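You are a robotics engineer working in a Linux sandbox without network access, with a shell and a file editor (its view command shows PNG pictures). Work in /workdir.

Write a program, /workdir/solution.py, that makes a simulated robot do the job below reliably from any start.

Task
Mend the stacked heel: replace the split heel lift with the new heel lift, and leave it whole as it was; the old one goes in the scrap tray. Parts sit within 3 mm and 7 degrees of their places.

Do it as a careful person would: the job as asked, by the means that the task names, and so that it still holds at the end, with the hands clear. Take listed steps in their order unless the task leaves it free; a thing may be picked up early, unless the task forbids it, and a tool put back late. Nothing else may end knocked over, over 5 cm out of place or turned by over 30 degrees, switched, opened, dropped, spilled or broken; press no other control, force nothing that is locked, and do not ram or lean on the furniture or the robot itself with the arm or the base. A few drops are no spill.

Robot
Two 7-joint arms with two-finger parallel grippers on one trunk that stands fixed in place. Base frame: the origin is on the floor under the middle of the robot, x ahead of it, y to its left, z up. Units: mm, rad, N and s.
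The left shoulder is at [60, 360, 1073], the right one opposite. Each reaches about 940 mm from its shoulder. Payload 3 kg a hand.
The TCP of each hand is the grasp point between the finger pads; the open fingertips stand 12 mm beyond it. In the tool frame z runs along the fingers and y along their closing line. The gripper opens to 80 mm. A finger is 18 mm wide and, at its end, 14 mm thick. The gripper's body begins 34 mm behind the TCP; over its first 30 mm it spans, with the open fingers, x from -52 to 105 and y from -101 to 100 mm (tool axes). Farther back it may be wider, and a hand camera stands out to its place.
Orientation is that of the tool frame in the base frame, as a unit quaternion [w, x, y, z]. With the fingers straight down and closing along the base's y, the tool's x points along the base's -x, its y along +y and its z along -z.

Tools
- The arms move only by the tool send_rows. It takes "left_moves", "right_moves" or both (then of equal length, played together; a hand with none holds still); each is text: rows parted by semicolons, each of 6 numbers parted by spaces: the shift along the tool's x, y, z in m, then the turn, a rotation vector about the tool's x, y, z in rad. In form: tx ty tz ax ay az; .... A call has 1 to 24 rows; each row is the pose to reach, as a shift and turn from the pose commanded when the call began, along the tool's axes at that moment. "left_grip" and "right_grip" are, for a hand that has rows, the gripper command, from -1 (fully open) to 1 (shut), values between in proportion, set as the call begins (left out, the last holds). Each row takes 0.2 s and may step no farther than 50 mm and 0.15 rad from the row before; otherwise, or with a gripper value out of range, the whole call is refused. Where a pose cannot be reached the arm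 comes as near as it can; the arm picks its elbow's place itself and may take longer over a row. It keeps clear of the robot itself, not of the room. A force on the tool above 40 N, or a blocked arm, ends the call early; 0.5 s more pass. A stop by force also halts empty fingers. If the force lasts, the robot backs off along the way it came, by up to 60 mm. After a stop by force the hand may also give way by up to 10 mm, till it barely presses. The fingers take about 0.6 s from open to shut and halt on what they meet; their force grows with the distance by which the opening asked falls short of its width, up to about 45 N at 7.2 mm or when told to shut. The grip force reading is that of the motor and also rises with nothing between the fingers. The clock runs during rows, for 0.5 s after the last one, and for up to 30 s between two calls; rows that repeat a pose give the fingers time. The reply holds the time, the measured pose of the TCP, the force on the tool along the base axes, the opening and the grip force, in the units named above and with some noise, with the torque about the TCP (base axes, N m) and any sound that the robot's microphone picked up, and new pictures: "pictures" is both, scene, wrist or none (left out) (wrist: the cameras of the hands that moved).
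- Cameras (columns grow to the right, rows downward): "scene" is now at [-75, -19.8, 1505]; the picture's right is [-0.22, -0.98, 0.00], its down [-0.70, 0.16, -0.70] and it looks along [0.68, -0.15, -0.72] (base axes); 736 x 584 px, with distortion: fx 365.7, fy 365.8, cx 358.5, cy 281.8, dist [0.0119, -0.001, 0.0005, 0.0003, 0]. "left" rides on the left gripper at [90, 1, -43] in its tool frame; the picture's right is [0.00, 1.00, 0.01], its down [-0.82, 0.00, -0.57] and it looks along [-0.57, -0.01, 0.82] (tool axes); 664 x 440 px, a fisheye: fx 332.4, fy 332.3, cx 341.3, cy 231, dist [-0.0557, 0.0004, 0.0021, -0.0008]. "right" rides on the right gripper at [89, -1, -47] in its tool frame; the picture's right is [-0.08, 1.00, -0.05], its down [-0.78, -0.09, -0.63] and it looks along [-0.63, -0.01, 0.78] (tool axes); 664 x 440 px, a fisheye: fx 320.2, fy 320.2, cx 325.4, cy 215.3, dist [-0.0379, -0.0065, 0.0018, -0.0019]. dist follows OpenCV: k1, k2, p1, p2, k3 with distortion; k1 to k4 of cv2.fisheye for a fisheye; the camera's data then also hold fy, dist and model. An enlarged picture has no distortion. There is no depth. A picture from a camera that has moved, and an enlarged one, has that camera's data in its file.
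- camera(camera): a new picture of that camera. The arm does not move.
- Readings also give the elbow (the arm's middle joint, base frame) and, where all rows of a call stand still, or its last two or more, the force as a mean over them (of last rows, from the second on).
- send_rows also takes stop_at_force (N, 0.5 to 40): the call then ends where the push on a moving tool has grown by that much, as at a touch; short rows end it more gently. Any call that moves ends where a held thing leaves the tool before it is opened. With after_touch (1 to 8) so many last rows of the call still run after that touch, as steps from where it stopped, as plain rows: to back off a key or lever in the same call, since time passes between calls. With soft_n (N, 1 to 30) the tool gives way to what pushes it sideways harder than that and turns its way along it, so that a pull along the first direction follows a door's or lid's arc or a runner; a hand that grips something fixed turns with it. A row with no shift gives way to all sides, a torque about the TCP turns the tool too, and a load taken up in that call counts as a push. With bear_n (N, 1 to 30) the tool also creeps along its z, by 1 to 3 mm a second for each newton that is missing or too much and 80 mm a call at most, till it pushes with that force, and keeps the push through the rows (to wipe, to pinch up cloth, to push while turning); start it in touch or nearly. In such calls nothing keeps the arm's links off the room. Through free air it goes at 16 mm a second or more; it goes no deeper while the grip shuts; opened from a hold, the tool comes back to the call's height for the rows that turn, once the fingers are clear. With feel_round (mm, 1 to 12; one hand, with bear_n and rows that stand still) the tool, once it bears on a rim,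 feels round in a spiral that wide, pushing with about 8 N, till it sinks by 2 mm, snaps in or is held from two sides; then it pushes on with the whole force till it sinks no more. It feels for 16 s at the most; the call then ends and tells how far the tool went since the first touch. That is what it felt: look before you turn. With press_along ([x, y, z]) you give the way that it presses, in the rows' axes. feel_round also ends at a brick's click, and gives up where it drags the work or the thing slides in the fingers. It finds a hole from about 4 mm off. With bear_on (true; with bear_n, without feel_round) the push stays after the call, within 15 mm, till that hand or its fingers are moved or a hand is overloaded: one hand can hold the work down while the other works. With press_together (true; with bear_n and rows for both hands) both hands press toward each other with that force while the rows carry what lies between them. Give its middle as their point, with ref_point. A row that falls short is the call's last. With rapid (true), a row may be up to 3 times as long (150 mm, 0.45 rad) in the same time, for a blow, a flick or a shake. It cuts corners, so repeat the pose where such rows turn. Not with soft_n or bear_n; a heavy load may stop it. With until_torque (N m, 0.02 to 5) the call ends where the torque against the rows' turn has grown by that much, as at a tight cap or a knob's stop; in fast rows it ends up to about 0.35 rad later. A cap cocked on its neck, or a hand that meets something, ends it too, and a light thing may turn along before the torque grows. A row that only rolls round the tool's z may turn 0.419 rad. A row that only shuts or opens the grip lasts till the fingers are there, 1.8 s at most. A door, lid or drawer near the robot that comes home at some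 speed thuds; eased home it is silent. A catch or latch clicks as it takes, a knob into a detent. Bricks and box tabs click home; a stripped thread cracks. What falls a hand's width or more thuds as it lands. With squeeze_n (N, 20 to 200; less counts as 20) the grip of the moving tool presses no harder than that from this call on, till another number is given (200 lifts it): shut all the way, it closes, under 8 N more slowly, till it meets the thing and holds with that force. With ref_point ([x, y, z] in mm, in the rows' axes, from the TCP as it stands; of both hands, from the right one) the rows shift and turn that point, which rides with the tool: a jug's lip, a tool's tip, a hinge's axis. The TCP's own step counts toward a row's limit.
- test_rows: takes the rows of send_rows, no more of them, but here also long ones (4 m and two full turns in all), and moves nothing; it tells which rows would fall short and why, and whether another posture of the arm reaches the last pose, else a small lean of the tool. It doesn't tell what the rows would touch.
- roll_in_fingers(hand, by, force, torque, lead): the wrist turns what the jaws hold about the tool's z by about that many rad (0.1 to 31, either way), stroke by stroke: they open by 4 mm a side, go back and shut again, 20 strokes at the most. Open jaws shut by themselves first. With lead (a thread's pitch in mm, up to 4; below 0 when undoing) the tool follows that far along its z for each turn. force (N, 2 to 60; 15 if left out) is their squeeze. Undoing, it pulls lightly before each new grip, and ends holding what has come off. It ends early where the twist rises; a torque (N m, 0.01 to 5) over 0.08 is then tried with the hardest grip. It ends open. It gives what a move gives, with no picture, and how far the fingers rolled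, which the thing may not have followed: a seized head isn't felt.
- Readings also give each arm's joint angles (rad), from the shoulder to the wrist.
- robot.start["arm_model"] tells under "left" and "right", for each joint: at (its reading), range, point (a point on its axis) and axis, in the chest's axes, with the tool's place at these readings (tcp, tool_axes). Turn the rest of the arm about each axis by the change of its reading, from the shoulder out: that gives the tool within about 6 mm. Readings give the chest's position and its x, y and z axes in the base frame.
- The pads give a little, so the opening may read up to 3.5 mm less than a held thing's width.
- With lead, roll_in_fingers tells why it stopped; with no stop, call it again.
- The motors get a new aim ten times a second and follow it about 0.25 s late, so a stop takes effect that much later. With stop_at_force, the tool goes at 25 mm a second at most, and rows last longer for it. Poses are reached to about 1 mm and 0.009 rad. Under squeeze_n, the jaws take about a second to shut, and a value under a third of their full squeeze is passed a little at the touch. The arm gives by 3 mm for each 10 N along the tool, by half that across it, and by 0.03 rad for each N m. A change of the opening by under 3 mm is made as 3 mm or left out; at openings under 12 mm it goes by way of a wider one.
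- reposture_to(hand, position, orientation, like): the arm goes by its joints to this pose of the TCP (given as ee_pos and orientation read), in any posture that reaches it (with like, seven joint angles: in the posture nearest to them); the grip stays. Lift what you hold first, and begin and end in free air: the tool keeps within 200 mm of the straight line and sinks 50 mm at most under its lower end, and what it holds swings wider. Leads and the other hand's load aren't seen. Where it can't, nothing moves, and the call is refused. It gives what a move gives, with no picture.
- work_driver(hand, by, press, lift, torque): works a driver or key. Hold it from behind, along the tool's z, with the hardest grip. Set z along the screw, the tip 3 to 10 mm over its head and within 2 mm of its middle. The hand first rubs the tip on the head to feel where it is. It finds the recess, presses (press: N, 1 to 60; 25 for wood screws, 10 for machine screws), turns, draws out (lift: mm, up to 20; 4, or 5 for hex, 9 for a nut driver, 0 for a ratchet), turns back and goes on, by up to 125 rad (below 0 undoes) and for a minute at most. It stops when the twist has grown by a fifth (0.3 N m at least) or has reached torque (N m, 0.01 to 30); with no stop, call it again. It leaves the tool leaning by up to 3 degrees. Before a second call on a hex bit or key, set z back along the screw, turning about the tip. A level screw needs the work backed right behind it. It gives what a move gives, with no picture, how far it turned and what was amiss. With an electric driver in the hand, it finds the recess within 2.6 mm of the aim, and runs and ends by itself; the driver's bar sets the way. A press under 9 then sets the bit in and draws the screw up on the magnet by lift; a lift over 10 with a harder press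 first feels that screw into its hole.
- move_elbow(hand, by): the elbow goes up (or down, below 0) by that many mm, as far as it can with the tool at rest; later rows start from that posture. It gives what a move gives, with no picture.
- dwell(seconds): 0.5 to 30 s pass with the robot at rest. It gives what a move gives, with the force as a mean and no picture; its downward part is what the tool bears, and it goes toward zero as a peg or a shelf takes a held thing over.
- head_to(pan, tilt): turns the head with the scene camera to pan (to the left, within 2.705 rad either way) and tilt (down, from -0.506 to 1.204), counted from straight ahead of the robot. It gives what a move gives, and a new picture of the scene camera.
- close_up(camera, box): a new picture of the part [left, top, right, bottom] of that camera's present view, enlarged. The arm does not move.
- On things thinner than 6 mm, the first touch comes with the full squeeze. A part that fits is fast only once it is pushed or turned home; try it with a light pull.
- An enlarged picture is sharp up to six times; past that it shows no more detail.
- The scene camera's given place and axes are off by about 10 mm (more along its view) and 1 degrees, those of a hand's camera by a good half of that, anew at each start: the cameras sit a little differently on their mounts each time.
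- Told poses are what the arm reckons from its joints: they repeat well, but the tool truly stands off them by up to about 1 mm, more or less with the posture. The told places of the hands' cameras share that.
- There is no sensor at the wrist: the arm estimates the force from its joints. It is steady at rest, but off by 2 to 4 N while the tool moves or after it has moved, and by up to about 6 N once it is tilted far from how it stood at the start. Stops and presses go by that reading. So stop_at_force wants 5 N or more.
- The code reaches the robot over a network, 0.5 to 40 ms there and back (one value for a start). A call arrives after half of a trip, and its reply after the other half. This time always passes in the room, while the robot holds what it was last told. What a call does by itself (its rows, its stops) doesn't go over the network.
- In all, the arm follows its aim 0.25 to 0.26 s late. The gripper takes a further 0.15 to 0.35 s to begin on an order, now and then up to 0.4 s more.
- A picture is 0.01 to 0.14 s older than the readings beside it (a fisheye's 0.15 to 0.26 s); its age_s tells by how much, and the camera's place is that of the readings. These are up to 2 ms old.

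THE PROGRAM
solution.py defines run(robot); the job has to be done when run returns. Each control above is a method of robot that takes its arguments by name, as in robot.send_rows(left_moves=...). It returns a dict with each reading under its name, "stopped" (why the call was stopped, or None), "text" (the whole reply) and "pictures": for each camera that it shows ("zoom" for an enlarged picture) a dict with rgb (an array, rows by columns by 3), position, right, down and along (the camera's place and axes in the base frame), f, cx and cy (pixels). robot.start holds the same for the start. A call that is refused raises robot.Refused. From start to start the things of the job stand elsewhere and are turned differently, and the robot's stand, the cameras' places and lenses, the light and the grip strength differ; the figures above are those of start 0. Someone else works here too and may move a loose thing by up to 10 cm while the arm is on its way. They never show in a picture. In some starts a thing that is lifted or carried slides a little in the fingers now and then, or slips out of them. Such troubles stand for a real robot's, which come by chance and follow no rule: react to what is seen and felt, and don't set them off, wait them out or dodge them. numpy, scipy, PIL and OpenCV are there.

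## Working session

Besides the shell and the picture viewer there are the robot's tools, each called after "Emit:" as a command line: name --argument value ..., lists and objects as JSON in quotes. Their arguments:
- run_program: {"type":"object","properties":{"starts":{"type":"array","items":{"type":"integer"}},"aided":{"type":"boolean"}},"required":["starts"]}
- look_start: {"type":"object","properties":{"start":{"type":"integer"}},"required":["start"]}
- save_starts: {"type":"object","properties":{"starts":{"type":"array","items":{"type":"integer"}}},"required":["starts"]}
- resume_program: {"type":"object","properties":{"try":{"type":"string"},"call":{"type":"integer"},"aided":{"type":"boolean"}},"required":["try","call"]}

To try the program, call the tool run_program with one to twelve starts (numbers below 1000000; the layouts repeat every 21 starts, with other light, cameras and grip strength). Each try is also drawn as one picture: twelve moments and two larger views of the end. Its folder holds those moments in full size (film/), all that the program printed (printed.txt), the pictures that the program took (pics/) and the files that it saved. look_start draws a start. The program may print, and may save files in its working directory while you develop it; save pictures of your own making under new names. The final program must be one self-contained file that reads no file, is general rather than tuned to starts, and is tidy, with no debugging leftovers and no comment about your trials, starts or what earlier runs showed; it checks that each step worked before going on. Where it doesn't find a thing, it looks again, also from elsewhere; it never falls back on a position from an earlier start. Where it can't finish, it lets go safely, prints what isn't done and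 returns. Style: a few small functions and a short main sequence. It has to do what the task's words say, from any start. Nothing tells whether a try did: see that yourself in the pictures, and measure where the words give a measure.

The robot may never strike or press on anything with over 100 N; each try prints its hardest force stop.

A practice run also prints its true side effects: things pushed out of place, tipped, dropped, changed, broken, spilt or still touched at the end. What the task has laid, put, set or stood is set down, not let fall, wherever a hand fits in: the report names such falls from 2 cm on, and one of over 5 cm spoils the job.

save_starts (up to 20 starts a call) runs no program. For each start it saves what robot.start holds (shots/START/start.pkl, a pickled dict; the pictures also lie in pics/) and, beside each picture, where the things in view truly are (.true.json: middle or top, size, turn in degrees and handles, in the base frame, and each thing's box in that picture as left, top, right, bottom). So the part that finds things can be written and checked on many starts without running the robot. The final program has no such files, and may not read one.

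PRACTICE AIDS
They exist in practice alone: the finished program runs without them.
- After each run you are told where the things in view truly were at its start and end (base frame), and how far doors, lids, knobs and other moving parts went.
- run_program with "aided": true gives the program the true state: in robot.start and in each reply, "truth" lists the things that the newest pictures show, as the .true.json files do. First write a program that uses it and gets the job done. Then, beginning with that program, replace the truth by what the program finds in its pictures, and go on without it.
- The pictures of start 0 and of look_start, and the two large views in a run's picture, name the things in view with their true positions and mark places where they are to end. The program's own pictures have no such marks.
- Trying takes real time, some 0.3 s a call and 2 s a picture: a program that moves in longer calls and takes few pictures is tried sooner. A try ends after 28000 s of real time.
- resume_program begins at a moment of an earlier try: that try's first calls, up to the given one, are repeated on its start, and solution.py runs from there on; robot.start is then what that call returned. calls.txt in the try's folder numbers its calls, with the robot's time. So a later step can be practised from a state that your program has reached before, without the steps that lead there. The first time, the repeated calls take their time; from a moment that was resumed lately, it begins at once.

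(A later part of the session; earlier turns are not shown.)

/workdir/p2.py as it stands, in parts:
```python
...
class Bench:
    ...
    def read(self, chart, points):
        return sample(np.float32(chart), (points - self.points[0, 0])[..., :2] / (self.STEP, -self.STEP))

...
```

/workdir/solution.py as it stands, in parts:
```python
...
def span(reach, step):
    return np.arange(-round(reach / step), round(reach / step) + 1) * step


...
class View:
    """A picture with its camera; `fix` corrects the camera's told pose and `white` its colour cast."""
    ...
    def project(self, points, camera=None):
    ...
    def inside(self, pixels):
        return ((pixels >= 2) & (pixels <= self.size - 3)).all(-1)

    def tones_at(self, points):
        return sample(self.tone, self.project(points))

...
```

View /workdir/runs/021_start40/film.png

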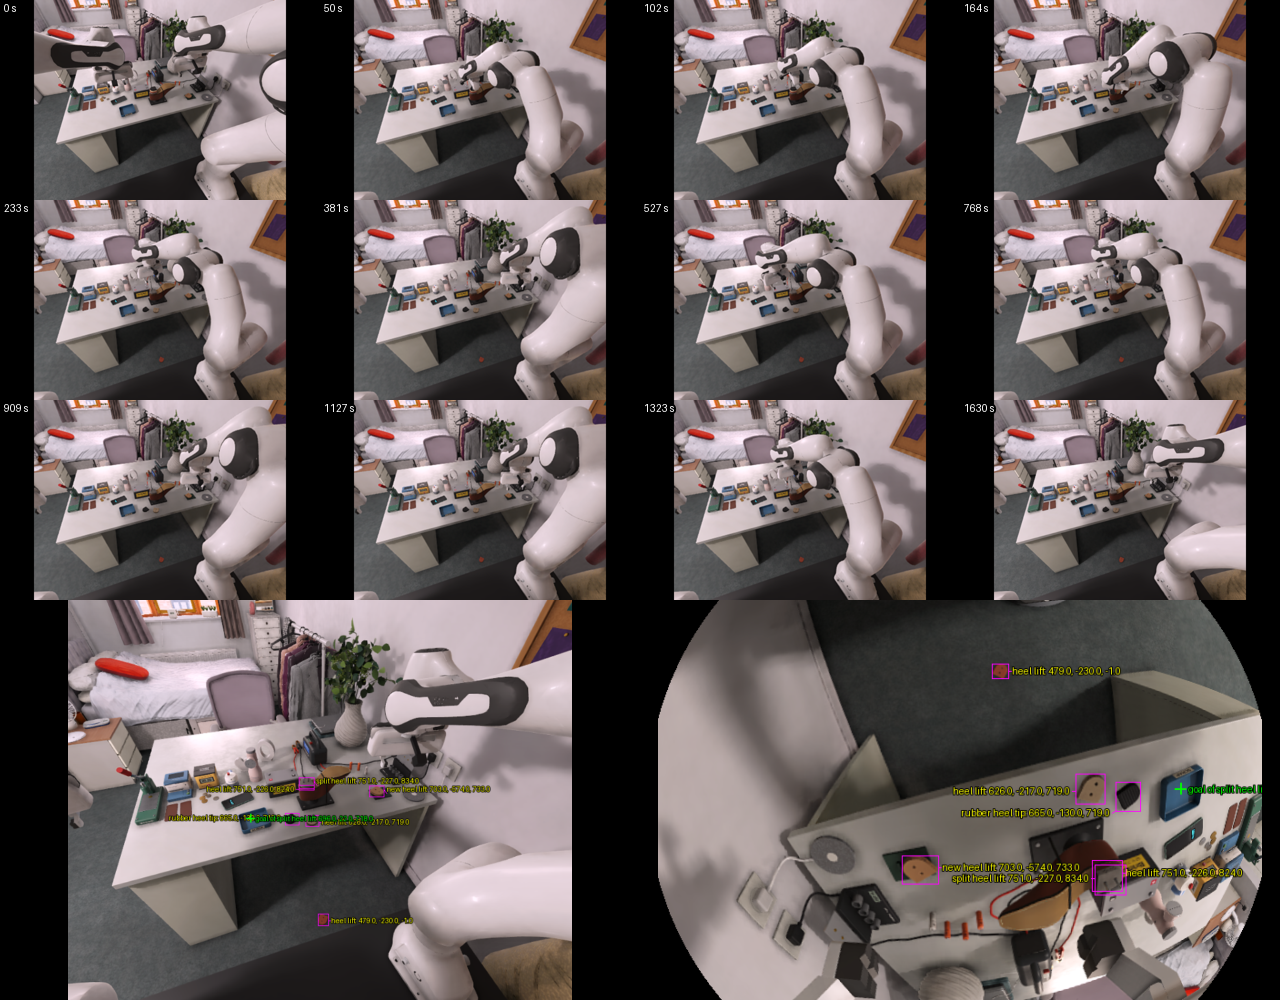

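View /workdir/runs/021_start30/film.png

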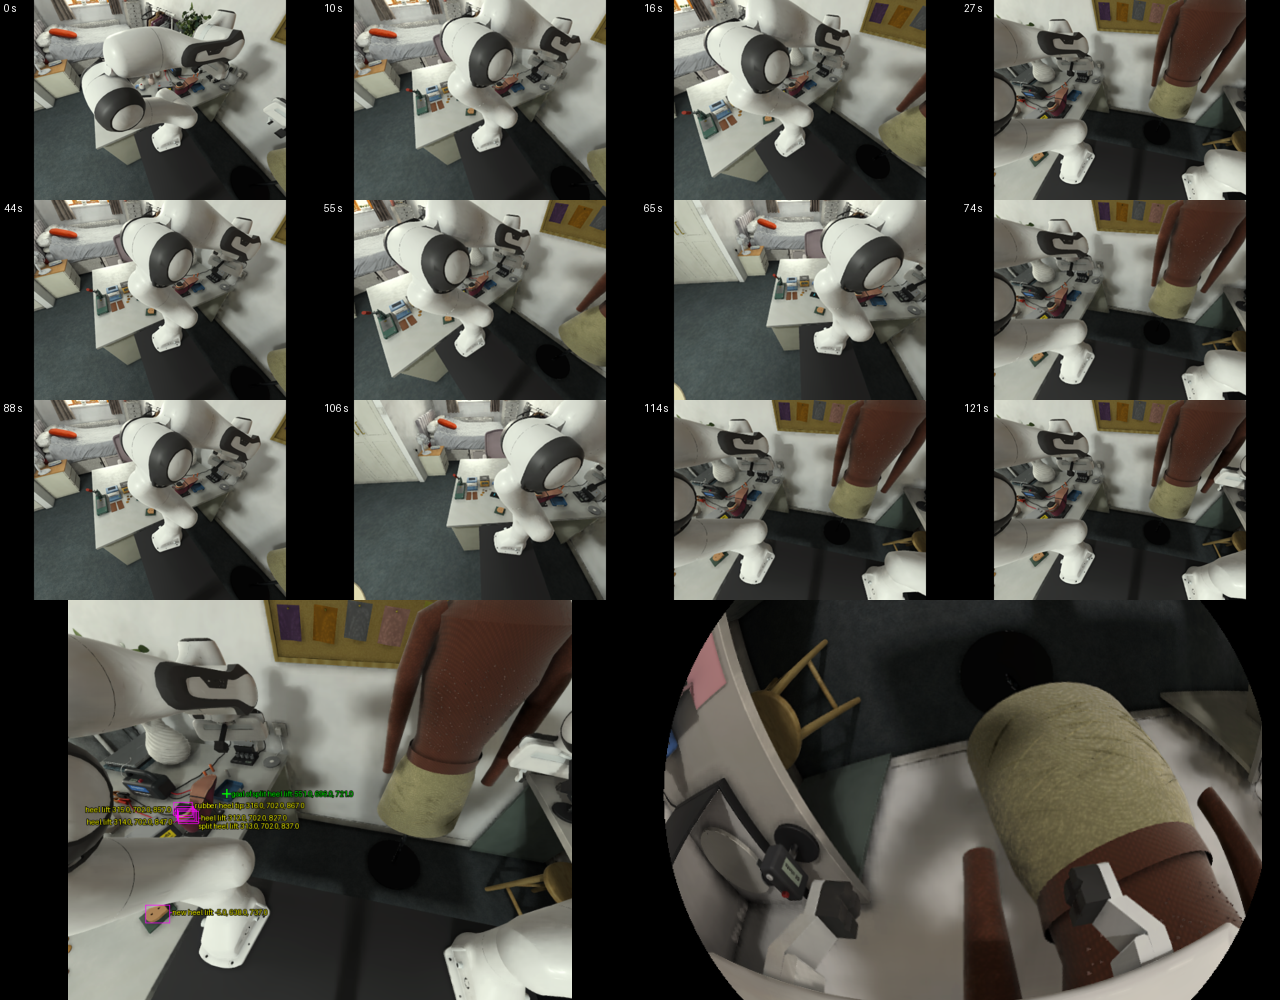

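Emit:
save_starts --starts '[24,25,26,27,28,30,35,36,38,39,42,43,44,45,46,47,48,49,50,51]'

```text
shots/24: start.pkl, pics/000_scene.true.json, pics/000_right.true.json, pics/000_left.true.json
shots/25: start.pkl, pics/000_scene.true.json, pics/000_right.true.json, pics/000_left.true.json
shots/26: start.pkl, pics/000_scene.true.json, pics/000_right.true.json, pics/000_left.true.json
shots/27: start.pkl, pics/000_scene.true.json, pics/000_right.true.json, pics/000_left.true.json
shots/28: start.pkl, pics/000_scene.true.json, pics/000_right.true.json, pics/000_left.true.json
shots/30: start.pkl, pics/000_scene.true.json, pics/000_right.true.json, pics/000_left.true.json
shots/35: start.pkl, pics/000_scene.true.json, pics/000_right.true.json, pics/000_left.true.json
shots/36: start.pkl, pics/000_scene.true.json, pics/000_right.true.json, pics/000_left.true.json
shots/38: start.pkl, pics/000_scene.true.json, pics/000_right.true.json, pics/000_left.true.json
shots/39: start.pkl, pics/000_scene.true.json, pics/000_right.true.json, pics/000_left.true.json
shots/42: start.pkl, pics/000_scene.true.json, pics/000_right.true.json, pics/000_left.true.json
shots/43: start.pkl, pics/000_scene.true.json, pics/000_right.true.json, pics/000_left.true.json
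shots/44: start.pkl, pics/000_scene.true.json, pics/000_right.true.json, pics/000_left.true.json
shots/45: start.pkl, pics/000_scene.true.json, pics/000_right.true.json, pics/000_left.true.json
shots/46: start.pkl, pics/000_scene.true.json, pics/000_right.true.json, pics/000_left.true.json
shots/47: start.pkl, pics/000_scene.true.json, pics/000_right.true.json, pics/000_left.true.json
shots/48: start.pkl, pics/000_scene.true.json, pics/000_right.true.json, pics/000_left.true.json
shots/49: start.pkl, pics/000_scene.true.json, pics/000_right.true.json, pics/000_left.true.json
shots/50: start.pkl, pics/000_scene.true.json, pics/000_right.true.json, pics/000_left.true.json
shots/51: start.pkl, pics/000_scene.true.json, pics/000_right.true.json, pics/000_left.true.json
```

```bash
cd /workdir; ls shots; ls shots/27 shots/27/pics
```

```text
0
1
10
11
12
13
14
15
16
17
18
19
2
24
25
26
27
28
3
30
35
36
38
39
4
42
43
44
45
46
47
48
49
5
50
51
6
7
8
9
shots/27:
pics
start.pkl

shots/27/pics:
000_left.json
000_left.png
000_left.true.json
000_right.json
000_right.png
000_right.true.json
000_scene.json
000_scene.png
000_scene.true.json
```

Emit:
save_starts --starts '[52,53,54,55,56,57,58,59,60,61,63,64,65,66,67,68,69,70,71,72]'

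```text
shots/52: start.pkl, pics/000_scene.true.json, pics/000_right.true.json, pics/000_left.true.json
shots/53: start.pkl, pics/000_scene.true.json, pics/000_right.true.json, pics/000_left.true.json
shots/54: start.pkl, pics/000_scene.true.json, pics/000_right.true.json, pics/000_left.true.json
shots/55: start.pkl, pics/000_scene.true.json, pics/000_right.true.json, pics/000_left.true.json
shots/56: start.pkl, pics/000_scene.true.json, pics/000_right.true.json, pics/000_left.true.json
shots/57: start.pkl, pics/000_scene.true.json, pics/000_right.true.json, pics/000_left.true.json
shots/58: start.pkl, pics/000_scene.true.json, pics/000_right.true.json, pics/000_left.true.json
shots/59: start.pkl, pics/000_scene.true.json, pics/000_right.true.json, pics/000_left.true.json
shots/60: start.pkl, pics/000_scene.true.json, pics/000_right.true.json, pics/000_left.true.json
shots/61: start.pkl, pics/000_scene.true.json, pics/000_right.true.json, pics/000_left.true.json
shots/63: start.pkl, pics/000_scene.true.json, pics/000_right.true.json, pics/000_left.true.json
shots/64: start.pkl, pics/000_scene.true.json, pics/000_right.true.json, pics/000_left.true.json
shots/65: start.pkl, pics/000_scene.true.json, pics/000_right.true.json, pics/000_left.true.json
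shots/66: start.pkl, pics/000_scene.true.json, pics/000_right.true.json, pics/000_left.true.json
shots/67: start.pkl, pics/000_scene.true.json, pics/000_right.true.json, pics/000_left.true.json
shots/68: start.pkl, pics/000_scene.true.json, pics/000_right.true.json, pics/000_left.true.json
shots/69: start.pkl, pics/000_scene.true.json, pics/000_right.true.json, pics/000_left.true.json
shots/70: start.pkl, pics/000_scene.true.json, pics/000_right.true.json, pics/000_left.true.json
shots/71: start.pkl, pics/000_scene.true.json, pics/000_right.true.json, pics/000_left.true.json
shots/72: start.pkl, pics/000_scene.true.json, pics/000_right.true.json, pics/000_left.true.json
```

Emit:
save_starts --starts '[73,74,75,76,77,78,79,80,81,82,84,85,86,87,88,89,90,91,92,93]'

```text
shots/73: start.pkl, pics/000_scene.true.json, pics/000_right.true.json, pics/000_left.true.json
shots/74: start.pkl, pics/000_scene.true.json, pics/000_right.true.json, pics/000_left.true.json
shots/75: start.pkl, pics/000_scene.true.json, pics/000_right.true.json, pics/000_left.true.json
shots/76: start.pkl, pics/000_scene.true.json, pics/000_right.true.json, pics/000_left.true.json
shots/77: start.pkl, pics/000_scene.true.json, pics/000_right.true.json, pics/000_left.true.json
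shots/78: start.pkl, pics/000_scene.true.json, pics/000_right.true.json, pics/000_left.true.json
shots/79: start.pkl, pics/000_scene.true.json, pics/000_right.true.json, pics/000_left.true.json
shots/80: start.pkl, pics/000_scene.true.json, pics/000_right.true.json, pics/000_left.true.json
shots/81: start.pkl, pics/000_scene.true.json, pics/000_right.true.json, pics/000_left.true.json
shots/82: start.pkl, pics/000_scene.true.json, pics/000_right.true.json, pics/000_left.true.json
shots/84: start.pkl, pics/000_scene.true.json, pics/000_right.true.json, pics/000_left.true.json
shots/85: start.pkl, pics/000_scene.true.json, pics/000_right.true.json, pics/000_left.true.json
shots/86: start.pkl, pics/000_scene.true.json, pics/000_right.true.json, pics/000_left.true.json
shots/87: start.pkl, pics/000_scene.true.json, pics/000_right.true.json, pics/000_left.true.json
shots/88: start.pkl, pics/000_scene.true.json, pics/000_right.true.json, pics/000_left.true.json
shots/89: start.pkl, pics/000_scene.true.json, pics/000_right.true.json, pics/000_left.true.json
shots/90: start.pkl, pics/000_scene.true.json, pics/000_right.true.json, pics/000_left.true.json
shots/91: start.pkl, pics/000_scene.true.json, pics/000_right.true.json, pics/000_left.true.json
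shots/92: start.pkl, pics/000_scene.true.json, pics/000_right.true.json, pics/000_left.true.json
shots/93: start.pkl, pics/000_scene.true.json, pics/000_right.true.json, pics/000_left.true.json
```

```bash
cd /workdir && cat > stands.py <<'E'
import pickle,json,glob,os,sys,numpy as np
lo=int(sys.argv[1]) if len(sys.argv)>1 else 0
odd=len(sys.argv)>2
n=0
for s in sorted(int(x) for x in os.listdir('shots')):
    if s<lo: continue
    n+=1
    st=pickle.load(open(f'shots/{s}/start.pkl','rb'))
    T={};seen=''
    for c in ('scene','left','right'):
        j=json.load(open(f'shots/{s}/pics/000_{c}.true.json'))
        j=j if isinstance(j,list) else j.get('things',j)
        for x in j:
            T[x['name']]=x
            if x['name']=='rubber heel tip': seen+=c[0]
    def p(n):
        x=T.get(n); 
        if not x: return '-'
        v=x.get('middle') or x.get('top'); return '%d,%d'%(v[0],v[1]) if v else '?'
    t=T.get('rubber heel tip',{})
    yaw=[v for k,v in t.items() if 'turn' in k]
    if odd and yaw and abs(yaw[0]+90)<15 and t['middle'][1]<-100: continue
    print(s,'L%d'%(s%21),'pan %.2f'%st['head pan, tilt'][0],'heel',p('rubber heel tip'),yaw and int(yaw[0]),seen,'new',p('new heel lift'),'tray',p('heel scrap'),'L',*np.int_(st['left_ee_pos']),'R',*np.int_(st['right_ee_pos']))
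print(n)
E
python3 stands.py 0 odd
```

```text
0 L0 pan -0.22 heel ? [] slr new ? tray 657,-7 L 571 6 1109 R 482 -462 1115
1 L1 pan -0.27 heel ? [] slr new ? tray 691,-571 L 485 7 1134 R 444 -372 1102
2 L2 pan -0.32 heel ? [] slr new ? tray 666,-104 L 657 -16 1026 R 414 -515 1104
3 L3 pan -0.14 heel ? [] slr new ? tray 623,-607 L 555 -20 1065 R 456 -489 1084
4 L4 pan -0.31 heel ? [] slr new ? tray 661,-611 L 611 -40 1075 R 397 -423 1057
5 L5 pan -0.22 heel ? [] slr new ? tray 713,-589 L 535 15 1047 R 415 -442 1064
6 L6 pan -0.34 heel ? [] slr new ? tray 724,-764 L 484 -29 1055 R 399 -558 1101
7 L7 pan -0.31 heel ? [] slr new ? tray 616,-579 L 566 -32 1029 R 431 -545 1055
8 L8 pan -0.91 heel ? [] slr new ? tray 165,-955 L 526 -33 1035 R 334 -433 1134
9 L9 pan -0.25 heel ? [] slr new ? tray 696,-551 L 484 -35 1118 R 352 -409 1060
10 L10 pan -0.11 heel ? [] slr new ? tray 695,-419 L 407 42 1080 R 486 -422 1093
11 L11 pan -0.21 heel ? [] slr new ? tray 789,-497 L 555 21 1029 R 419 -306 1076
12 L12 pan -0.29 heel ? [] slr new ? tray 657,37 L 559 17 1079 R 364 -483 1036
13 L13 pan -0.30 heel ? [] slr new ? tray 628,-612 L 408 42 1062 R 473 -504 1140
14 L14 pan -0.34 heel ? [] slr new ? tray 669,-601 L 640 -11 1047 R 387 -378 1040
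15 L15 pan -0.31 heel ? [] slr new ? tray 656,43 L 485 -9 1088 R 461 -494 1131
16 L16 pan -0.23 heel ? [] slr new ? tray 628,-550 L 485 4 1109 R 464 -470 1131
17 L17 pan -0.12 heel ? [] slr new ? tray 802,-638 L 484 15 1059 R 411 -400 1033
18 L18 pan -0.37 heel ? [] slr new ? tray 608,-590 L 481 -61 1041 R 357 -527 1081
19 L19 pan -0.24 heel ? [] slr new ? tray 696,22 L 484 29 1107 R 416 -454 1076
24 L3 pan -0.20 heel ? [] slr new ? tray 623,-607 L 556 37 1096 R 448 -438 1131
25 L4 pan -0.26 heel ? [] slr new ? tray 661,-611 L 645 39 1080 R 440 -401 1092
26 L5 pan -0.32 heel ? [] slr new ? tray 713,-589 L 649 -1 1047 R 401 -375 1043
27 L6 pan 0.95 heel ? [] slr new - tray 765,724 L 425 545 1142 R 531 3 1044
28 L7 pan -0.16 heel ? [] slr new ? tray 616,-579 L 405 -60 1098 R 402 -402 1115
30 L9 pan 1.09 heel ? [] slr new ? tray 551,696 L 302 429 1138 R 408 40 1059
35 L14 pan -0.32 heel ? [] slr new ? tray 669,-601 L 407 51 1111 R 407 -384 1042
36 L15 pan -0.29 heel ? [] slr new ? tray 656,43 L 577 22 1042 R 367 -360 1101
38 L17 pan -0.24 heel ? [] slr new ? tray 802,-638 L 485 -11 1123 R 392 -368 1053
39 L18 pan -0.27 heel ? [] slr new ? tray 608,-590 L 601 6 1046 R 344 -455 1137
42 L0 pan -0.22 heel ? [] slr new ? tray 657,-7 L 537 43 1138 R 353 -374 1067
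43 L1 pan -0.37 heel ? [] slr new ? tray 691,-571 L 558 8 1082 R 449 -490 1092
44 L2 pan -0.32 heel ? [] slr new ? tray 666,-104 L 408 -34 1049 R 409 -524 1103
45 L3 pan -0.36 heel ? [] slr new ? tray 623,-607 L 606 -28 1062 R 423 -396 1044
46 L4 pan -0.31 heel ? [] slr new ? tray 661,-611 L 578 -28 1142 R 488 -444 1136
47 L5 pan -0.34 heel ? [] slr new ? tray 713,-589 L 485 -7 1122 R 406 -514 1065
48 L6 pan 0.97 heel ? [] slr new ? tray 765,724 L 325 478 1104 R 608 4 1142
49 L7 pan 0.39 heel ? [] slr new ? tray 845,26 L 533 420 1149 R 650 -12 1050
50 L8 pan -0.86 heel ? [] slr new ? tray 165,-955 L 485 -3 1089 R 429 -448 1133
51 L9 pan -0.29 heel ? [] slr new ? tray 696,-551 L 633 -33 1059 R 414 -495 1106
52 L10 pan -0.16 heel ? [] slr new ? tray 695,-418 L 410 30 1102 R 484 -417 1082
53 L11 pan -0.15 heel ? [] slr new ? tray 789,-497 L 483 35 1029 R 500 -419 1075
54 L12 pan -0.30 heel ? [] slr new ? tray 657,37 L 539 21 1042 R 409 -417 1048
55 L13 pan -0.28 heel ? [] slr new ? tray 628,-612 L 623 16 1136 R 502 -432 1040
56 L14 pan -0.32 heel ? [] slr new ? tray 669,-601 L 547 0 1125 R 458 -420 1025
57 L15 pan -0.25 heel ? [] slr new ? tray 656,43 L 408 45 1060 R 378 -393 1146
58 L16 pan -0.27 heel ? [] slr new ? tray 628,-550 L 545 -35 1091 R 431 -417 1137
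59 L17 pan -0.27 heel ? [] slr new ? tray 802,-638 L 482 50 1042 R 437 -445 1141
60 L18 pan -0.96 heel ? [] slr new ? tray 13,-847 L 576 -103 1056 R 68 -779 1036
61 L19 pan -0.24 heel ? [] slr new ? tray 696,21 L 627 20 1085 R 368 -393 1137
63 L0 pan -0.21 heel ? [] slr new ? tray 657,-7 L 334 35 1120 R 473 -389 1032
64 L1 pan -0.21 heel ? [] slr new ? tray 691,-571 L 547 -38 1058 R 434 -427 1039
65 L2 pan -0.36 heel ? [] slr new ? tray 666,-104 L 594 -9 1084 R 449 -484 1097
66 L3 pan -0.30 heel ? [] slr new ? tray 623,-607 L 532 0 1032 R 368 -357 1083
67 L4 pan -0.36 heel ? [] slr new ? tray 661,-611 L 484 -16 1058 R 442 -430 1101
68 L5 pan -0.26 heel ? [] slr new ? tray 713,-589 L 602 6 1062 R 360 -370 1106
69 L6 pan -0.76 heel ? [] slr new ? tray 205,-865 L 485 -6 1093 R 394 -460 1079
70 L7 pan -0.29 heel ? [] slr new ? tray 616,-579 L 595 -15 1078 R 450 -475 1105
71 L8 pan -0.83 heel ? [] slr new ? tray 165,-955 L 525 -14 1041 R 364 -436 1059
72 L9 pan -0.17 heel ? [] slr new ? tray 696,-551 L 409 -33 1054 R 462 -461 1143
73 L10 pan -0.17 heel ? [] slr new ? tray 695,-419 L 577 33 1101 R 461 -325 1113
74 L11 pan -0.25 heel ? [] slr new ? tray 789,-497 L 516 2 1050 R 406 -363 1071
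75 L12 pan -0.17 heel ? [] slr new ? tray 657,37 L 485 4 1080 R 378 -366 1103
76 L13 pan -0.26 heel ? [] slr new ? tray 628,-612 L 644 0 1077 R 444 -398 1049
77 L14 pan -0.54 heel ? [] slr new ? tray 669,-601 L 543 14 1105 R 524 -454 1121
78 L15 pan -0.23 heel ? [] slr new ? tray 656,43 L 675 47 1039 R 462 -516 1080
79 L16 pan -0.38 heel ? [] slr new ? tray 628,-550 L 591 -9 1038 R 404 -349 1100
80 L17 pan -0.19 heel ? [] slr new ? tray 802,-638 L 408 40 1109 R 507 -464 1044
81 L18 pan -0.31 heel ? [] slr new ? tray 608,-590 L 522 -11 1105 R 403 -453 1129
82 L19 pan -0.24 heel ? [] slr new ? tray 696,22 L 409 36 1082 R 393 -376 1115
84 L0 pan -0.29 heel ? [] slr new ? tray 657,-7 L 485 -17 1083 R 438 -408 1098
85 L1 pan -0.27 heel ? [] slr new ? tray 691,-571 L 582 -23 1116 R 432 -403 1076
86 L2 pan -0.39 heel ? [] slr new ? tray 666,-104 L 522 -30 1059 R 361 -461 1063
87 L3 pan -0.33 heel ? [] slr new ? tray 623,-607 L 485 10 1090 R 461 -489 1091
88 L4 pan -0.17 heel ? [] slr new ? tray 661,-611 L 409 -40 1092 R 425 -546 1120
89 L5 pan -0.37 heel ? [] slr new ? tray 713,-589 L 584 13 1109 R 337 -388 1102
90 L6 pan -0.24 heel ? [] slr new ? tray 636,-654 L 480 -63 1041 R 326 -437 1075
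91 L7 pan -0.27 heel ? [] slr new ? tray 616,-579 L 614 -13 1073 R 385 -405 1056
92 L8 pan -0.84 heel ? [] slr new ? tray - L 405 -66 1123 R 421 -452 1051
93 L9 pan -0.76 heel ? [] slr new ? tray 245,-813 L 484 -26 1128 R 403 -552 1031
80
```

```bash
cd /workdir && python3 -c "
import json
j=json.load(open('shots/60/pics/000_right.true.json'))
j=j if isinstance(j,list) else j.get('things',j)
print([x for x in j if x['name']=='rubber heel tip'])"
cat > stands.py <<'E'
import pickle,json,glob,os,sys,numpy as np
def load(s):
    st=pickle.load(open(f'shots/{s}/start.pkl','rb'))
    T={};seen=''
    for c in ('scene','left','right'):
        j=json.load(open(f'shots/{s}/pics/000_{c}.true.json'))
        j=j if isinstance(j,list) else j.get('things',j)
        for x in j:
            v=[x[k] for k in x if k in('middle','top','centre','center','position','at')]
            y=[x[k] for k in x if 'turn' in k or 'yaw' in k]
            if v: T[x['name']]=(np.array(v[0]),y[0] if y else 0)
            if x['name']=='rubber heel tip': seen+=c[0]
    return st,T,seen
if __name__=='__main__':
  lo=int(sys.argv[1]); n=0
  for s in sorted(int(x) for x in os.listdir('shots')):
    if s<lo: continue
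    n+=1; st,T,seen=load(s)
    def p(n): return '%d,%d'%tuple(T[n][0][:2]) if n in T else '-'
    h,y=T.get('rubber heel tip',(np.zeros(3),0))
    if abs(y+90)<15 and h[1]<-100: continue
    c=st['pictures']['scene']['position']
    print(s,'L%d'%(s%21),'pan %.2f'%st['head pan, tilt'][0],'brg %.2f'%np.arctan2(h[1]-c[1],h[0]-c[0]),'heel',p('rubber heel tip'),int(y),seen,'new',p('new heel lift'),'tray',p('heel scrap'),'L',*np.int_(st['left_ee_pos']),'R',*np.int_(st['right_ee_pos']))
  print(n)
E
python3 stands.py 0 | head -30
```

```text
[{'name': 'rubber heel tip', 'centre': [236.0, -716.0, 870.0], 'size': [51.0, 48.0, 10.0], 'yaw': -140.0, 'tilt': 0, 'foot_top_z': [865.0, 875.0], 'box': [390, 288, 451, 337]}]
8 L8 pan -0.91 brg -0.99 heel 366,-790 -133 slr new 581,-485 tray 165,-955 L 526 -33 1035 R 334 -433 1134
27 L6 pan 0.95 brg 0.89 heel 458,780 -6 slr new - tray 765,724 L 425 545 1142 R 531 3 1044
30 L9 pan 1.09 brg 0.96 heel 316,702 -1 slr new -5,638 tray 551,696 L 302 429 1138 R 408 40 1059
48 L6 pan 0.97 brg 0.89 heel 458,780 -6 slr new 51,807 tray 765,724 L 325 478 1104 R 608 4 1142
49 L7 pan 0.39 brg 0.23 heel 714,221 -51 slr new 470,502 tray 845,26 L 533 420 1149 R 650 -12 1050
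50 L8 pan -0.86 brg -0.99 heel 366,-790 -133 slr new 581,-485 tray 165,-955 L 485 -3 1089 R 429 -448 1133
60 L18 pan -0.96 brg -1.07 heel 236,-716 -140 slr new 475,-524 tray 13,-847 L 576 -103 1056 R 68 -779 1036
69 L6 pan -0.76 brg -0.84 heel 462,-688 -141 slr new 769,-419 tray 205,-865 L 485 -6 1093 R 394 -460 1079
71 L8 pan -0.83 brg -1.00 heel 366,-790 -133 slr new 581,-485 tray 165,-955 L 525 -14 1041 R 364 -436 1059
92 L8 pan -0.84 brg -1.00 heel 366,-790 -133 slr new 581,-485 tray - L 405 -66 1123 R 421 -452 1051
93 L9 pan -0.76 brg -0.85 heel 416,-651 -136 slr new 598,-379 tray 245,-813 L 484 -26 1128 R 403 -552 1031
80
```

Emit:
save_starts --starts '[111,132,153,174,195,216,237,258,279,300,114,135,156,177,198,219,240,261,282,303]'

```text
shots/111: start.pkl, pics/000_scene.true.json, pics/000_right.true.json, pics/000_left.true.json
shots/132: start.pkl, pics/000_scene.true.json, pics/000_right.true.json, pics/000_left.true.json
shots/153: start.pkl, pics/000_scene.true.json, pics/000_right.true.json, pics/000_left.true.json
shots/174: start.pkl, pics/000_scene.true.json, pics/000_right.true.json, pics/000_left.true.json
shots/195: start.pkl, pics/000_scene.true.json, pics/000_right.true.json, pics/000_left.true.json
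shots/216: start.pkl, pics/000_scene.true.json, pics/000_right.true.json, pics/000_left.true.json
shots/237: start.pkl, pics/000_scene.true.json, pics/000_right.true.json, pics/000_left.true.json
shots/258: start.pkl, pics/000_scene.true.json, pics/000_right.true.json, pics/000_left.true.json
shots/279: start.pkl, pics/000_scene.true.json, pics/000_right.true.json, pics/000_left.true.json
shots/300: start.pkl, pics/000_scene.true.json, pics/000_right.true.json, pics/000_left.true.json
shots/114: start.pkl, pics/000_scene.true.json, pics/000_right.true.json, pics/000_left.true.json
shots/135: start.pkl, pics/000_scene.true.json, pics/000_right.true.json, pics/000_left.true.json
shots/156: start.pkl, pics/000_scene.true.json, pics/000_right.true.json, pics/000_left.true.json
shots/177: start.pkl, pics/000_scene.true.json, pics/000_right.true.json, pics/000_left.true.json
shots/198: start.pkl, pics/000_scene.true.json, pics/000_right.true.json, pics/000_left.true.json
shots/219: start.pkl, pics/000_scene.true.json, pics/000_right.true.json, pics/000_left.true.json
shots/240: start.pkl, pics/000_scene.true.json, pics/000_right.true.json, pics/000_left.true.json
shots/261: start.pkl, pics/000_scene.true.json, pics/000_right.true.json, pics/000_left.true.json
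shots/282: start.pkl, pics/000_scene.true.json, pics/000_right.true.json, pics/000_left.true.json
shots/303: start.pkl, pics/000_scene.true.json, pics/000_right.true.json, pics/000_left.true.json
```

Emit:
save_starts --starts '[112,133,154,175,196,217,238,259,280,301,102,123,144,165,186,207,228,249,270,291]'

```text
shots/112: start.pkl, pics/000_scene.true.json, pics/000_right.true.json, pics/000_left.true.json
shots/133: start.pkl, pics/000_scene.true.json, pics/000_right.true.json, pics/000_left.true.json
shots/154: start.pkl, pics/000_scene.true.json, pics/000_right.true.json, pics/000_left.true.json
shots/175: start.pkl, pics/000_scene.true.json, pics/000_right.true.json, pics/000_left.true.json
shots/196: start.pkl, pics/000_scene.true.json, pics/000_right.true.json, pics/000_left.true.json
shots/217: start.pkl, pics/000_scene.true.json, pics/000_right.true.json, pics/000_left.true.json
shots/238: start.pkl, pics/000_scene.true.json, pics/000_right.true.json, pics/000_left.true.json
shots/259: start.pkl, pics/000_scene.true.json, pics/000_right.true.json, pics/000_left.true.json
shots/280: start.pkl, pics/000_scene.true.json, pics/000_right.true.json, pics/000_left.true.json
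shots/301: start.pkl, pics/000_scene.true.json, pics/000_right.true.json, pics/000_left.true.json
shots/102: start.pkl, pics/000_scene.true.json, pics/000_right.true.json, pics/000_left.true.json
shots/123: start.pkl, pics/000_scene.true.json, pics/000_right.true.json, pics/000_left.true.json
shots/144: start.pkl, pics/000_scene.true.json, pics/000_right.true.json, pics/000_left.true.json
shots/165: start.pkl, pics/000_scene.true.json, pics/000_right.true.json, pics/000_left.true.json
shots/186: start.pkl, pics/000_scene.true.json, pics/000_right.true.json, pics/000_left.true.json
shots/207: start.pkl, pics/000_scene.true.json, pics/000_right.true.json, pics/000_left.true.json
shots/228: start.pkl, pics/000_scene.true.json, pics/000_right.true.json, pics/000_left.true.json
shots/249: start.pkl, pics/000_scene.true.json, pics/000_right.true.json, pics/000_left.true.json
shots/270: start.pkl, pics/000_scene.true.json, pics/000_right.true.json, pics/000_left.true.json
shots/291: start.pkl, pics/000_scene.true.json, pics/000_right.true.json, pics/000_left.true.json
```

Emit:
save_starts --starts '[420000,420001,420002,420003,420004,420005,420006,420007,420008,420009,420010,420011,420012,420013,420014,420015,420016,420017,420018,420019]'

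```text
shots/420000: start.pkl, pics/000_scene.true.json, pics/000_right.true.json, pics/000_left.true.json
shots/420001: start.pkl, pics/000_scene.true.json, pics/000_right.true.json, pics/000_left.true.json
shots/420002: start.pkl, pics/000_scene.true.json, pics/000_right.true.json, pics/000_left.true.json
shots/420003: start.pkl, pics/000_scene.true.json, pics/000_right.true.json, pics/000_left.true.json
shots/420004: start.pkl, pics/000_scene.true.json, pics/000_right.true.json, pics/000_left.true.json
shots/420005: start.pkl, pics/000_scene.true.json, pics/000_right.true.json, pics/000_left.true.json
shots/420006: start.pkl, pics/000_scene.true.json, pics/000_right.true.json, pics/000_left.true.json
shots/420007: start.pkl, pics/000_scene.true.json, pics/000_right.true.json, pics/000_left.true.json
shots/420008: start.pkl, pics/000_scene.true.json, pics/000_right.true.json, pics/000_left.true.json
shots/420009: start.pkl, pics/000_scene.true.json, pics/000_right.true.json, pics/000_left.true.json
shots/420010: start.pkl, pics/000_scene.true.json, pics/000_right.true.json, pics/000_left.true.json
shots/420011: start.pkl, pics/000_scene.true.json, pics/000_right.true.json, pics/000_left.true.json
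shots/420012: start.pkl, pics/000_scene.true.json, pics/000_right.true.json, pics/000_left.true.json
shots/420013: start.pkl, pics/000_scene.true.json, pics/000_right.true.json, pics/000_left.true.json
shots/420014: start.pkl, pics/000_scene.true.json, pics/000_right.true.json, pics/000_left.true.json
shots/420015: start.pkl, pics/000_scene.true.json, pics/000_right.true.json, pics/000_left.true.json
shots/420016: start.pkl, pics/000_scene.true.json, pics/000_right.true.json, pics/000_left.true.json
shots/420017: start.pkl, pics/000_scene.true.json, pics/000_right.true.json, pics/000_left.true.json
shots/420018: start.pkl, pics/000_scene.true.json, pics/000_right.true.json, pics/000_left.true.json
shots/420019: start.pkl, pics/000_scene.true.json, pics/000_right.true.json, pics/000_left.true.json
```

```bash
cd /workdir && python3 stands.py 94; python3 -c "
import pickle
st=pickle.load(open('shots/30/start.pkl','rb'))
import numpy as np
m=st['arm_model']['left']
for k in m: print(k,np.round(m[k],2).tolist())
print(np.round(st['arm_model']['right']['range'],2).tolist())"
```

```text
114 L9 pan 0.97 brg 0.97 heel 316,702 -1 slr new - tray 551,696 L 345 473 1065 R 406 56 1070
123 L18 pan -0.94 brg -1.08 heel 236,-716 -140 slr new 475,-524 tray - L 485 -11 1060 R 375 -407 1037
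165 L18 pan -1.04 brg -1.06 heel 236,-716 -140 slr new 475,-524 tray - L 479 -77 1038 R 404 -533 1111
175 L7 pan 0.29 brg 0.24 heel 714,221 -51 slr new 470,502 tray 845,26 L 511 453 1147 R 406 -55 1068
177 L9 pan 1.04 brg 0.96 heel 316,702 -1 slr new -5,638 tray 551,696 L 355 441 1113 R 477 87 1098
186 L18 pan -1.19 brg -1.04 heel 236,-716 -140 slr new 475,-524 tray 13,-847 L 334 -28 1136 R 319 -421 1098
198 L9 pan -0.79 brg -0.85 heel 416,-651 -136 slr new 598,-379 tray 245,-813 L 404 -65 1088 R 305 -452 1129
228 L18 pan -1.01 brg -1.07 heel 236,-717 -140 slr new 475,-525 tray 12,-847 L 333 -42 1120 R 67 -779 1043
261 L9 pan -1.07 brg -1.02 heel 273,-720 -136 slr new 455,-448 tray - L 609 -30 1095 R 440 -488 1130
303 L9 pan -0.72 brg -0.86 heel 416,-651 -136 slr new 598,-379 tray 245,-813 L 533 -23 1116 R 413 -560 1046
420007 L7 pan 0.30 brg 0.24 heel 714,221 -51 slr new 470,502 tray 845,26 L 392 393 1134 R 677 -32 1050
420008 L8 pan -0.90 brg -0.99 heel 366,-790 -133 slr new 581,-485 tray 165,-955 L 548 -95 1101 R 68 -779 1041
420009 L9 pan 1.29 brg 0.93 heel 316,702 -1 slr new -5,638 tray 551,696 L 436 489 1079 R 477 87 1134
420018 L18 pan -0.83 brg -1.09 heel 236,-716 -140 slr new 475,-524 tray 13,-847 L 408 -38 1112 R 68 -780 1077
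60
at [-0.19, -1.03, -0.06, 2.71, -0.05, 1.46, -0.22]
range [[-2.86, 2.86], [-1.73, 1.73], [-2.86, 2.86], [0.1, 3.04], [-2.86, 2.86], [-0.58, 3.12], [-3.65, 2.08]]
point [[60.0, 360.0, 0.0], [60.0, 360.0, 0.0], [-205.1, 307.8, 163.9], [-164.2, 321.1, 234.3], [216.3, 410.8, 272.5], [216.3, 410.8, 272.5], [302.1, 430.0, 165.5]]
axis [[0.0, 0.0, -1.0], [-0.19, 0.98, 0.0], [0.84, 0.17, -0.52], [-0.22, 0.97, -0.05], [-0.97, -0.22, 0.11], [-0.22, 0.98, -0.0], [0.0, 0.0, 1.0]]
Traceback (most recent call last):
  File "<string>", line 6, in <module>
    for k in m: print(k,np.round(m[k],2).tolist())
                        ~~~~~~~~^^^^^^^^
    return _wrapfunc(a, 'round', decimals=decimals, out=out)
    return _wrapit(obj, method, *args, **kwds)
    result = getattr(arr, method)(*args, **kwds)
numpy._core._exceptions._UFuncOutputCastingError: Cannot cast ufunc 'multiply' output from dtype('float64') to dtype('bool') with casting rule 'same_kind'
```

```bash
cd /workdir
cat > slips.py <<'E'
import glob,pickle,numpy as np,re
for f in sorted(glob.glob('runs/0[12]*/log.txt')):
    L=open(f).read().split('\n')
    cal=[l for l in L if l.startswith('# calib')]
    fr=[l for l in L if l.startswith('# front')]
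    if not cal: continue
    m=re.findall(r'\[([-\d.]+) ([-\d.]+) ([-\d.]+) \| ([-\d.]+)',cal[-1])
    if not m: continue
    heel=np.array(m[-1],float)
    c,s=np.cos(np.radians(heel[3])),np.sin(np.radians(heel[3]))
    def rel(p): d=p[:2]-heel[:2]; return np.array([c*d[0]+s*d[1],-s*d[0]+c*d[1],p[2]-heel[2]+155]).round().astype(int)
    for i,l in enumerate(L):
        if l.startswith('# right') and 'held thing left' in l:
            p=np.array(re.findall(r'-> \[([-\d.]+) ([-\d.]+) ([-\d.]+)',l)[0],float)
            nx=next((x for x in L[i:] if x.startswith('# again') and float(re.findall(r' (0\.\d+) \[',x)[0])>0.58),None)
            if nx:
                q=np.array(re.findall(r'\[([-\d.]+) ([-\d.]+) ([-\d.]+) \| ([-\d.]+) ([-\d.]+) ([-\d.]+)',nx)[0],float)
                print(f[5:-8],nx[8:16],rel(p),'->',rel(q),'d',int(np.linalg.norm(p[:2]-q[:2])),q[4:].round())
            else: print(f[5:-8],rel(p),'lost')
E
python3 slips.py
```

```text
012_start3 [-331  -52   78] lost
013_start5 lift 4 0 [-98 -98  25] -> [ -1   0 146] d 138 [0. 0.]
013_start5 split li [  2  -1 171] -> [  0   0 125] d 2 [0. 0.]
013_start5 lift 4 0 [-201 -105  157] -> [-205 -104   10] d 4 [0. 0.]
013_start5 lift 4 0 [-205 -106   54] -> [ -4   0 140] d 227 [0. 0.]
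015_start3 lift 3 0 [ 30 -52 214] -> [  19 -143   11] d 91 [0. 0.]
016_start14 rubber t [  3  -1 209] -> [  6  -8 160] d 7 [ 6. 15.]
016_start15 rubber t [-122  -88  184] -> [-124  -88   10] d 3 [0. 0.]
016_start17 lift 3 0 [ 71 -61 216] -> [-116   21    9] d 203 [0. 0.]
016_start17 new lift [-199  -55  215] -> [-244  -56   16] d 45 [12.  0.]
016_start7 lift 3 0 [ 352 -104  162] -> [ 10   0 135] d 357 [0. 0.]
020_start14 rubber t [-72 -13 187] -> [-215  -12   10] d 142 [0. 0.]
020_start14 lift 4 0 [-113  -54  160] -> [-82 -74  12] d 37 [0. 0.]
020_start17 split li [179  -8 187] -> [143  -5 163] d 36 [0. 0.]
021_start21 lift 3 0 [  2  -1 170] -> [ -1   0 137] d 3 [0. 0.]
021_start21 lift 3 0 [-100  -30  182] -> [-87 -32  10] d 13 [ 1. -0.]
021_start21 lift 4 0 [ 56  -2 188] -> [ 49  -3 129] d 7 [-23. -14.]
021_start22 split li [266 -32 186] -> [304 -47   7] d 41 [ -0. 180.]
021_start23 rubber t [  2   0 175] -> [ -1   0 156] d 3 [0. 0.]
021_start33 lift 3 0 [-124  -29   94] -> [-135  -28   21] d 10 [0. 0.]
021_start33 lift 4 0 [-90 -93 114] -> [-105  -96   12] d 15 [0. 0.]
021_start40 lift 3 0 [-87 -31 186] -> [  2  -2 116] d 93 [ -0. 180.]
```

```bash
cd /workdir && cat > t13.py <<'E'
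import os,sys,numpy as np,cv2
from multiprocessing import Pool
import solution as S
from solution import *
from stands import load
def stripe_rays(view, count, ks):
    headings, dips = np.meshgrid(np.arctan2(*view.camera[1::-1, 2]) + span(1.2, 0.003), np.arange(0.2, 1.3, 0.003))
    rays = np.dstack([np.cos(headings) * np.cos(dips), np.sin(headings) * np.cos(dips), -np.sin(dips)])
    tone = cv2.blur(view.tones_at(view.camera[:3, 3] + 500 * rays), (5, 1))
    light, red = tone.mean(2), tone[..., 0] - tone[..., 2]
    score = np.max([cv2.blur(np.min([light - np.roll(light, k, 0), light - np.roll(light, 2 * k, 0),
                            1.5 * (np.roll(red, -k, 0) - np.roll(red, k, 0)),
                            3.0 * (np.roll(red, -k, 0) - np.roll(red, -2 * k, 0))], 0),(2*k,1)) for k in ks], 0)
    score*=view.inside(view.project(view.camera[:3, 3] + 500 * rays))
    peaks = score == ndimage.maximum_filter(score, 45)
    return rays[peaks][np.argsort(-score[peaks])[:count]]
def one(s):
    st,T,_=load(s); h=T['rubber heel tip'][0]-(0,0,10)
    side='left' if st['head pan, tilt'][0]>0 else 'right'
    out=[]
    for c,ks in (('scene',(2,3,4,5,7)),(side,(2,3,4,5,7))):
        v=View(st['pictures'][c]); r=stripe_rays(v,20,ks)
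        d=norm(np.cross(r,h-v.camera[:3,3]),axis=1)
        out.append(int(np.argmax(d<40)) if (d<40).any() else 99)
    return s,*out
if __name__=='__main__':
    R=Pool(4).map(one,sorted(int(x) for x in os.listdir('shots')))
    print([r for r in R if max(r[1:])>1]); R=np.array(R)
    for k in (1,2): print([(R[:,k]<=n).mean().round(2) for n in (0,2,5,9)])
E
nproc; time python3 t13.py
```

```text
2
[(0, 0, 3), (14, 1, 3), (17, 1, 3), (18, 1, 99), (27, 2, 0), (35, 2, 2), (45, 0, 3), (47, 0, 99), (50, 0, 99), (57, 2, 0), (60, 99, 1), (68, 0, 2), (76, 0, 2), (84, 99, 0), (90, 1, 2), (91, 1, 2), (92, 1, 99), (93, 99, 0), (111, 0, 99), (123, 1, 99), (165, 99, 99), (177, 0, 99), (186, 5, 99), (228, 3, 2), (249, 2, 0), (261, 2, 99), (279, 0, 2), (420000, 99, 1), (420004, 1, 99), (420008, 99, 2), (420009, 7, 99), (420018, 99, 1)]
[np.float64(0.44), np.float64(0.93), np.float64(0.94), np.float64(0.95)]
[np.float64(0.71), np.float64(0.89), np.float64(0.91), np.float64(0.91)]
real	0m15.255s
user	0m23.033s
sys	0m5.315s
```

```bash
cd /workdir && grep -n "Trying\|# grip\|# drag\|# again lift 3" runs/021_start21/log.txt | sed 's/np.float64//g' | cut -c1-150 | sed -n 8,48p
```

```text
107:# grip 0 right [3.0 0.0 3.0 | 0.0 0.0 0.0]
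112:# again lift 3 0.77 [722.2 -248.9 846.9 | -91.4 0.0 0.0] 0.36 0.36
115:# again lift 3 0.72 [721.7 -248.8 846.7 | -91.2 0.0 0.0] 0.36 0.36
122:Trying again: the right hand did not arrive (stopped in row 6 (right hand): the held thing left the tool; the commanded pose is now the measured o
128:# again lift 3 0.74 [690.2 -162.5 720.9 | -138.4 1.0 -0.1] 0.34 0.36
129:# grip 0 right [3.0 0.0 3.0 | 0.0 0.0 0.0]
155:# grip 30.9 right [-2.5 -0.0 3.0 | -90.0 0.0 0.0]
179:# grip 0.0 right [3.0 0.0 3.0 | 0.0 0.0 0.0]
204:# grip 61.3 right [-1.5 -0.2 5.9 | 90.0 -17.2 0.0]
205:# drag 7.0 ('[635.4 -152.1 737.6 | 90.0 -0.0 5.7]', '[-60.6 35.0 0.0 | 0.0 0.0 0.0]')
214:Trying again: the lift 3 had to be drawn into the open first
218:# again lift 3 0.82 [639.1 -132.6 720.9 | -138.2 0.0 0.0] 0.34 0.36
219:# grip 29.7 right [-1.5 0.0 3.2 | 90.0 0.0 0.0]
224:# again lift 3 0.92 [638.8 -131.7 721.3 | -138.2 0.0 0.0] 0.35 0.36
227:# again lift 3 0.91 [638.7 -131.5 721.5 | -138.3 0.0 0.0] 0.36 0.36
229:Trying again: a finger met something beside the lift 3
231:# grip 43.0 right [-1.5 0.0 5.1 | 90.0 17.2 0.0]
232:# drag 3.0 ('[594.7 -119.8 738.1 | 75.0 0.0 5.7]', '[-60.6 35.0 0.0 | 0.0 0.0 0.0]')
236:# again lift 3 0.88 [638.9 -132.2 721.6 | -138.2 0.0 0.0] 0.35 0.36
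239:# again lift 3 0.86 [638.8 -132.1 721.9 | -138.2 0.0 0.0] 0.36 0.36
241:Trying again: a finger met something beside the lift 3
243:# grip 56.6 right [-1.5 0.0 5.1 | 90.0 -17.2 0.0]
244:# drag 3.0 ('[594.8 -120.3 738.5 | 75.0 0.0 5.7]', '[-60.6 35.0 0.0 | 0.0 0.0 0.0]')
251:Trying again: the lift 3 had to be drawn into the open first
255:# again lift 3 0.87 [588.6 -101.1 721.3 | -136.7 0.0 0.0] 0.31 0.36
256:# grip 19.5 right [3.0 0.0 4.2 | 180.0 -8.6 0.0]
261:# again lift 3 0.95 [589.1 -101.0 720.8 | -136.6 0.0 0.0] 0.28 0.36
264:# again lift 3 0.93 [589.7 -100.8 720.9 | -136.7 0.0 0.0] 0.25 0.36
278:# again lift 3 0.93 [610.1 137.6 721.2 | 173.9 0.0 0.0] 0.24 0.36
279:# grip 0.0 right [3.0 0.0 3.0 | -0.0 0.0 0.0]
285:# again lift 3 0.83 [611.0 138.0 721.4 | 173.9 0.0 0.0] 0.32 0.36
288:# again lift 3 0.88 [611.0 138.9 721.2 | 174.1 0.0 0.0] 0.32 0.36
303:# again lift 3 0.79 [722.5 -248.7 846.9 | -90.3 0.0 0.0] 0.36 0.36
304:# grip 0.0 right [3.0 0.0 3.0 | -0.0 0.0 0.0]
319:Trying again: the right hand did not arrive (stopped in row 10 (right hand): the held thing left the tool; the commanded pose is now the measured 
352:# grip 83.0 right [3.0 -0.0 5.7 | 0.0 25.8 0.0]
361:Trying again: the lift 4 does not lie as expected
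384:# grip 83.0 right [3.0 0.0 5.7 | -0.0 25.8 0.0]
392:Trying again: the lift 4 does not lie as expected
415:# grip 83.0 right [3.0 0.0 5.7 | -0.0 25.8 0.0]
438:# grip 0.0 right [3.0 0.0 3.0 | 0.0 0.0 0.0]
```

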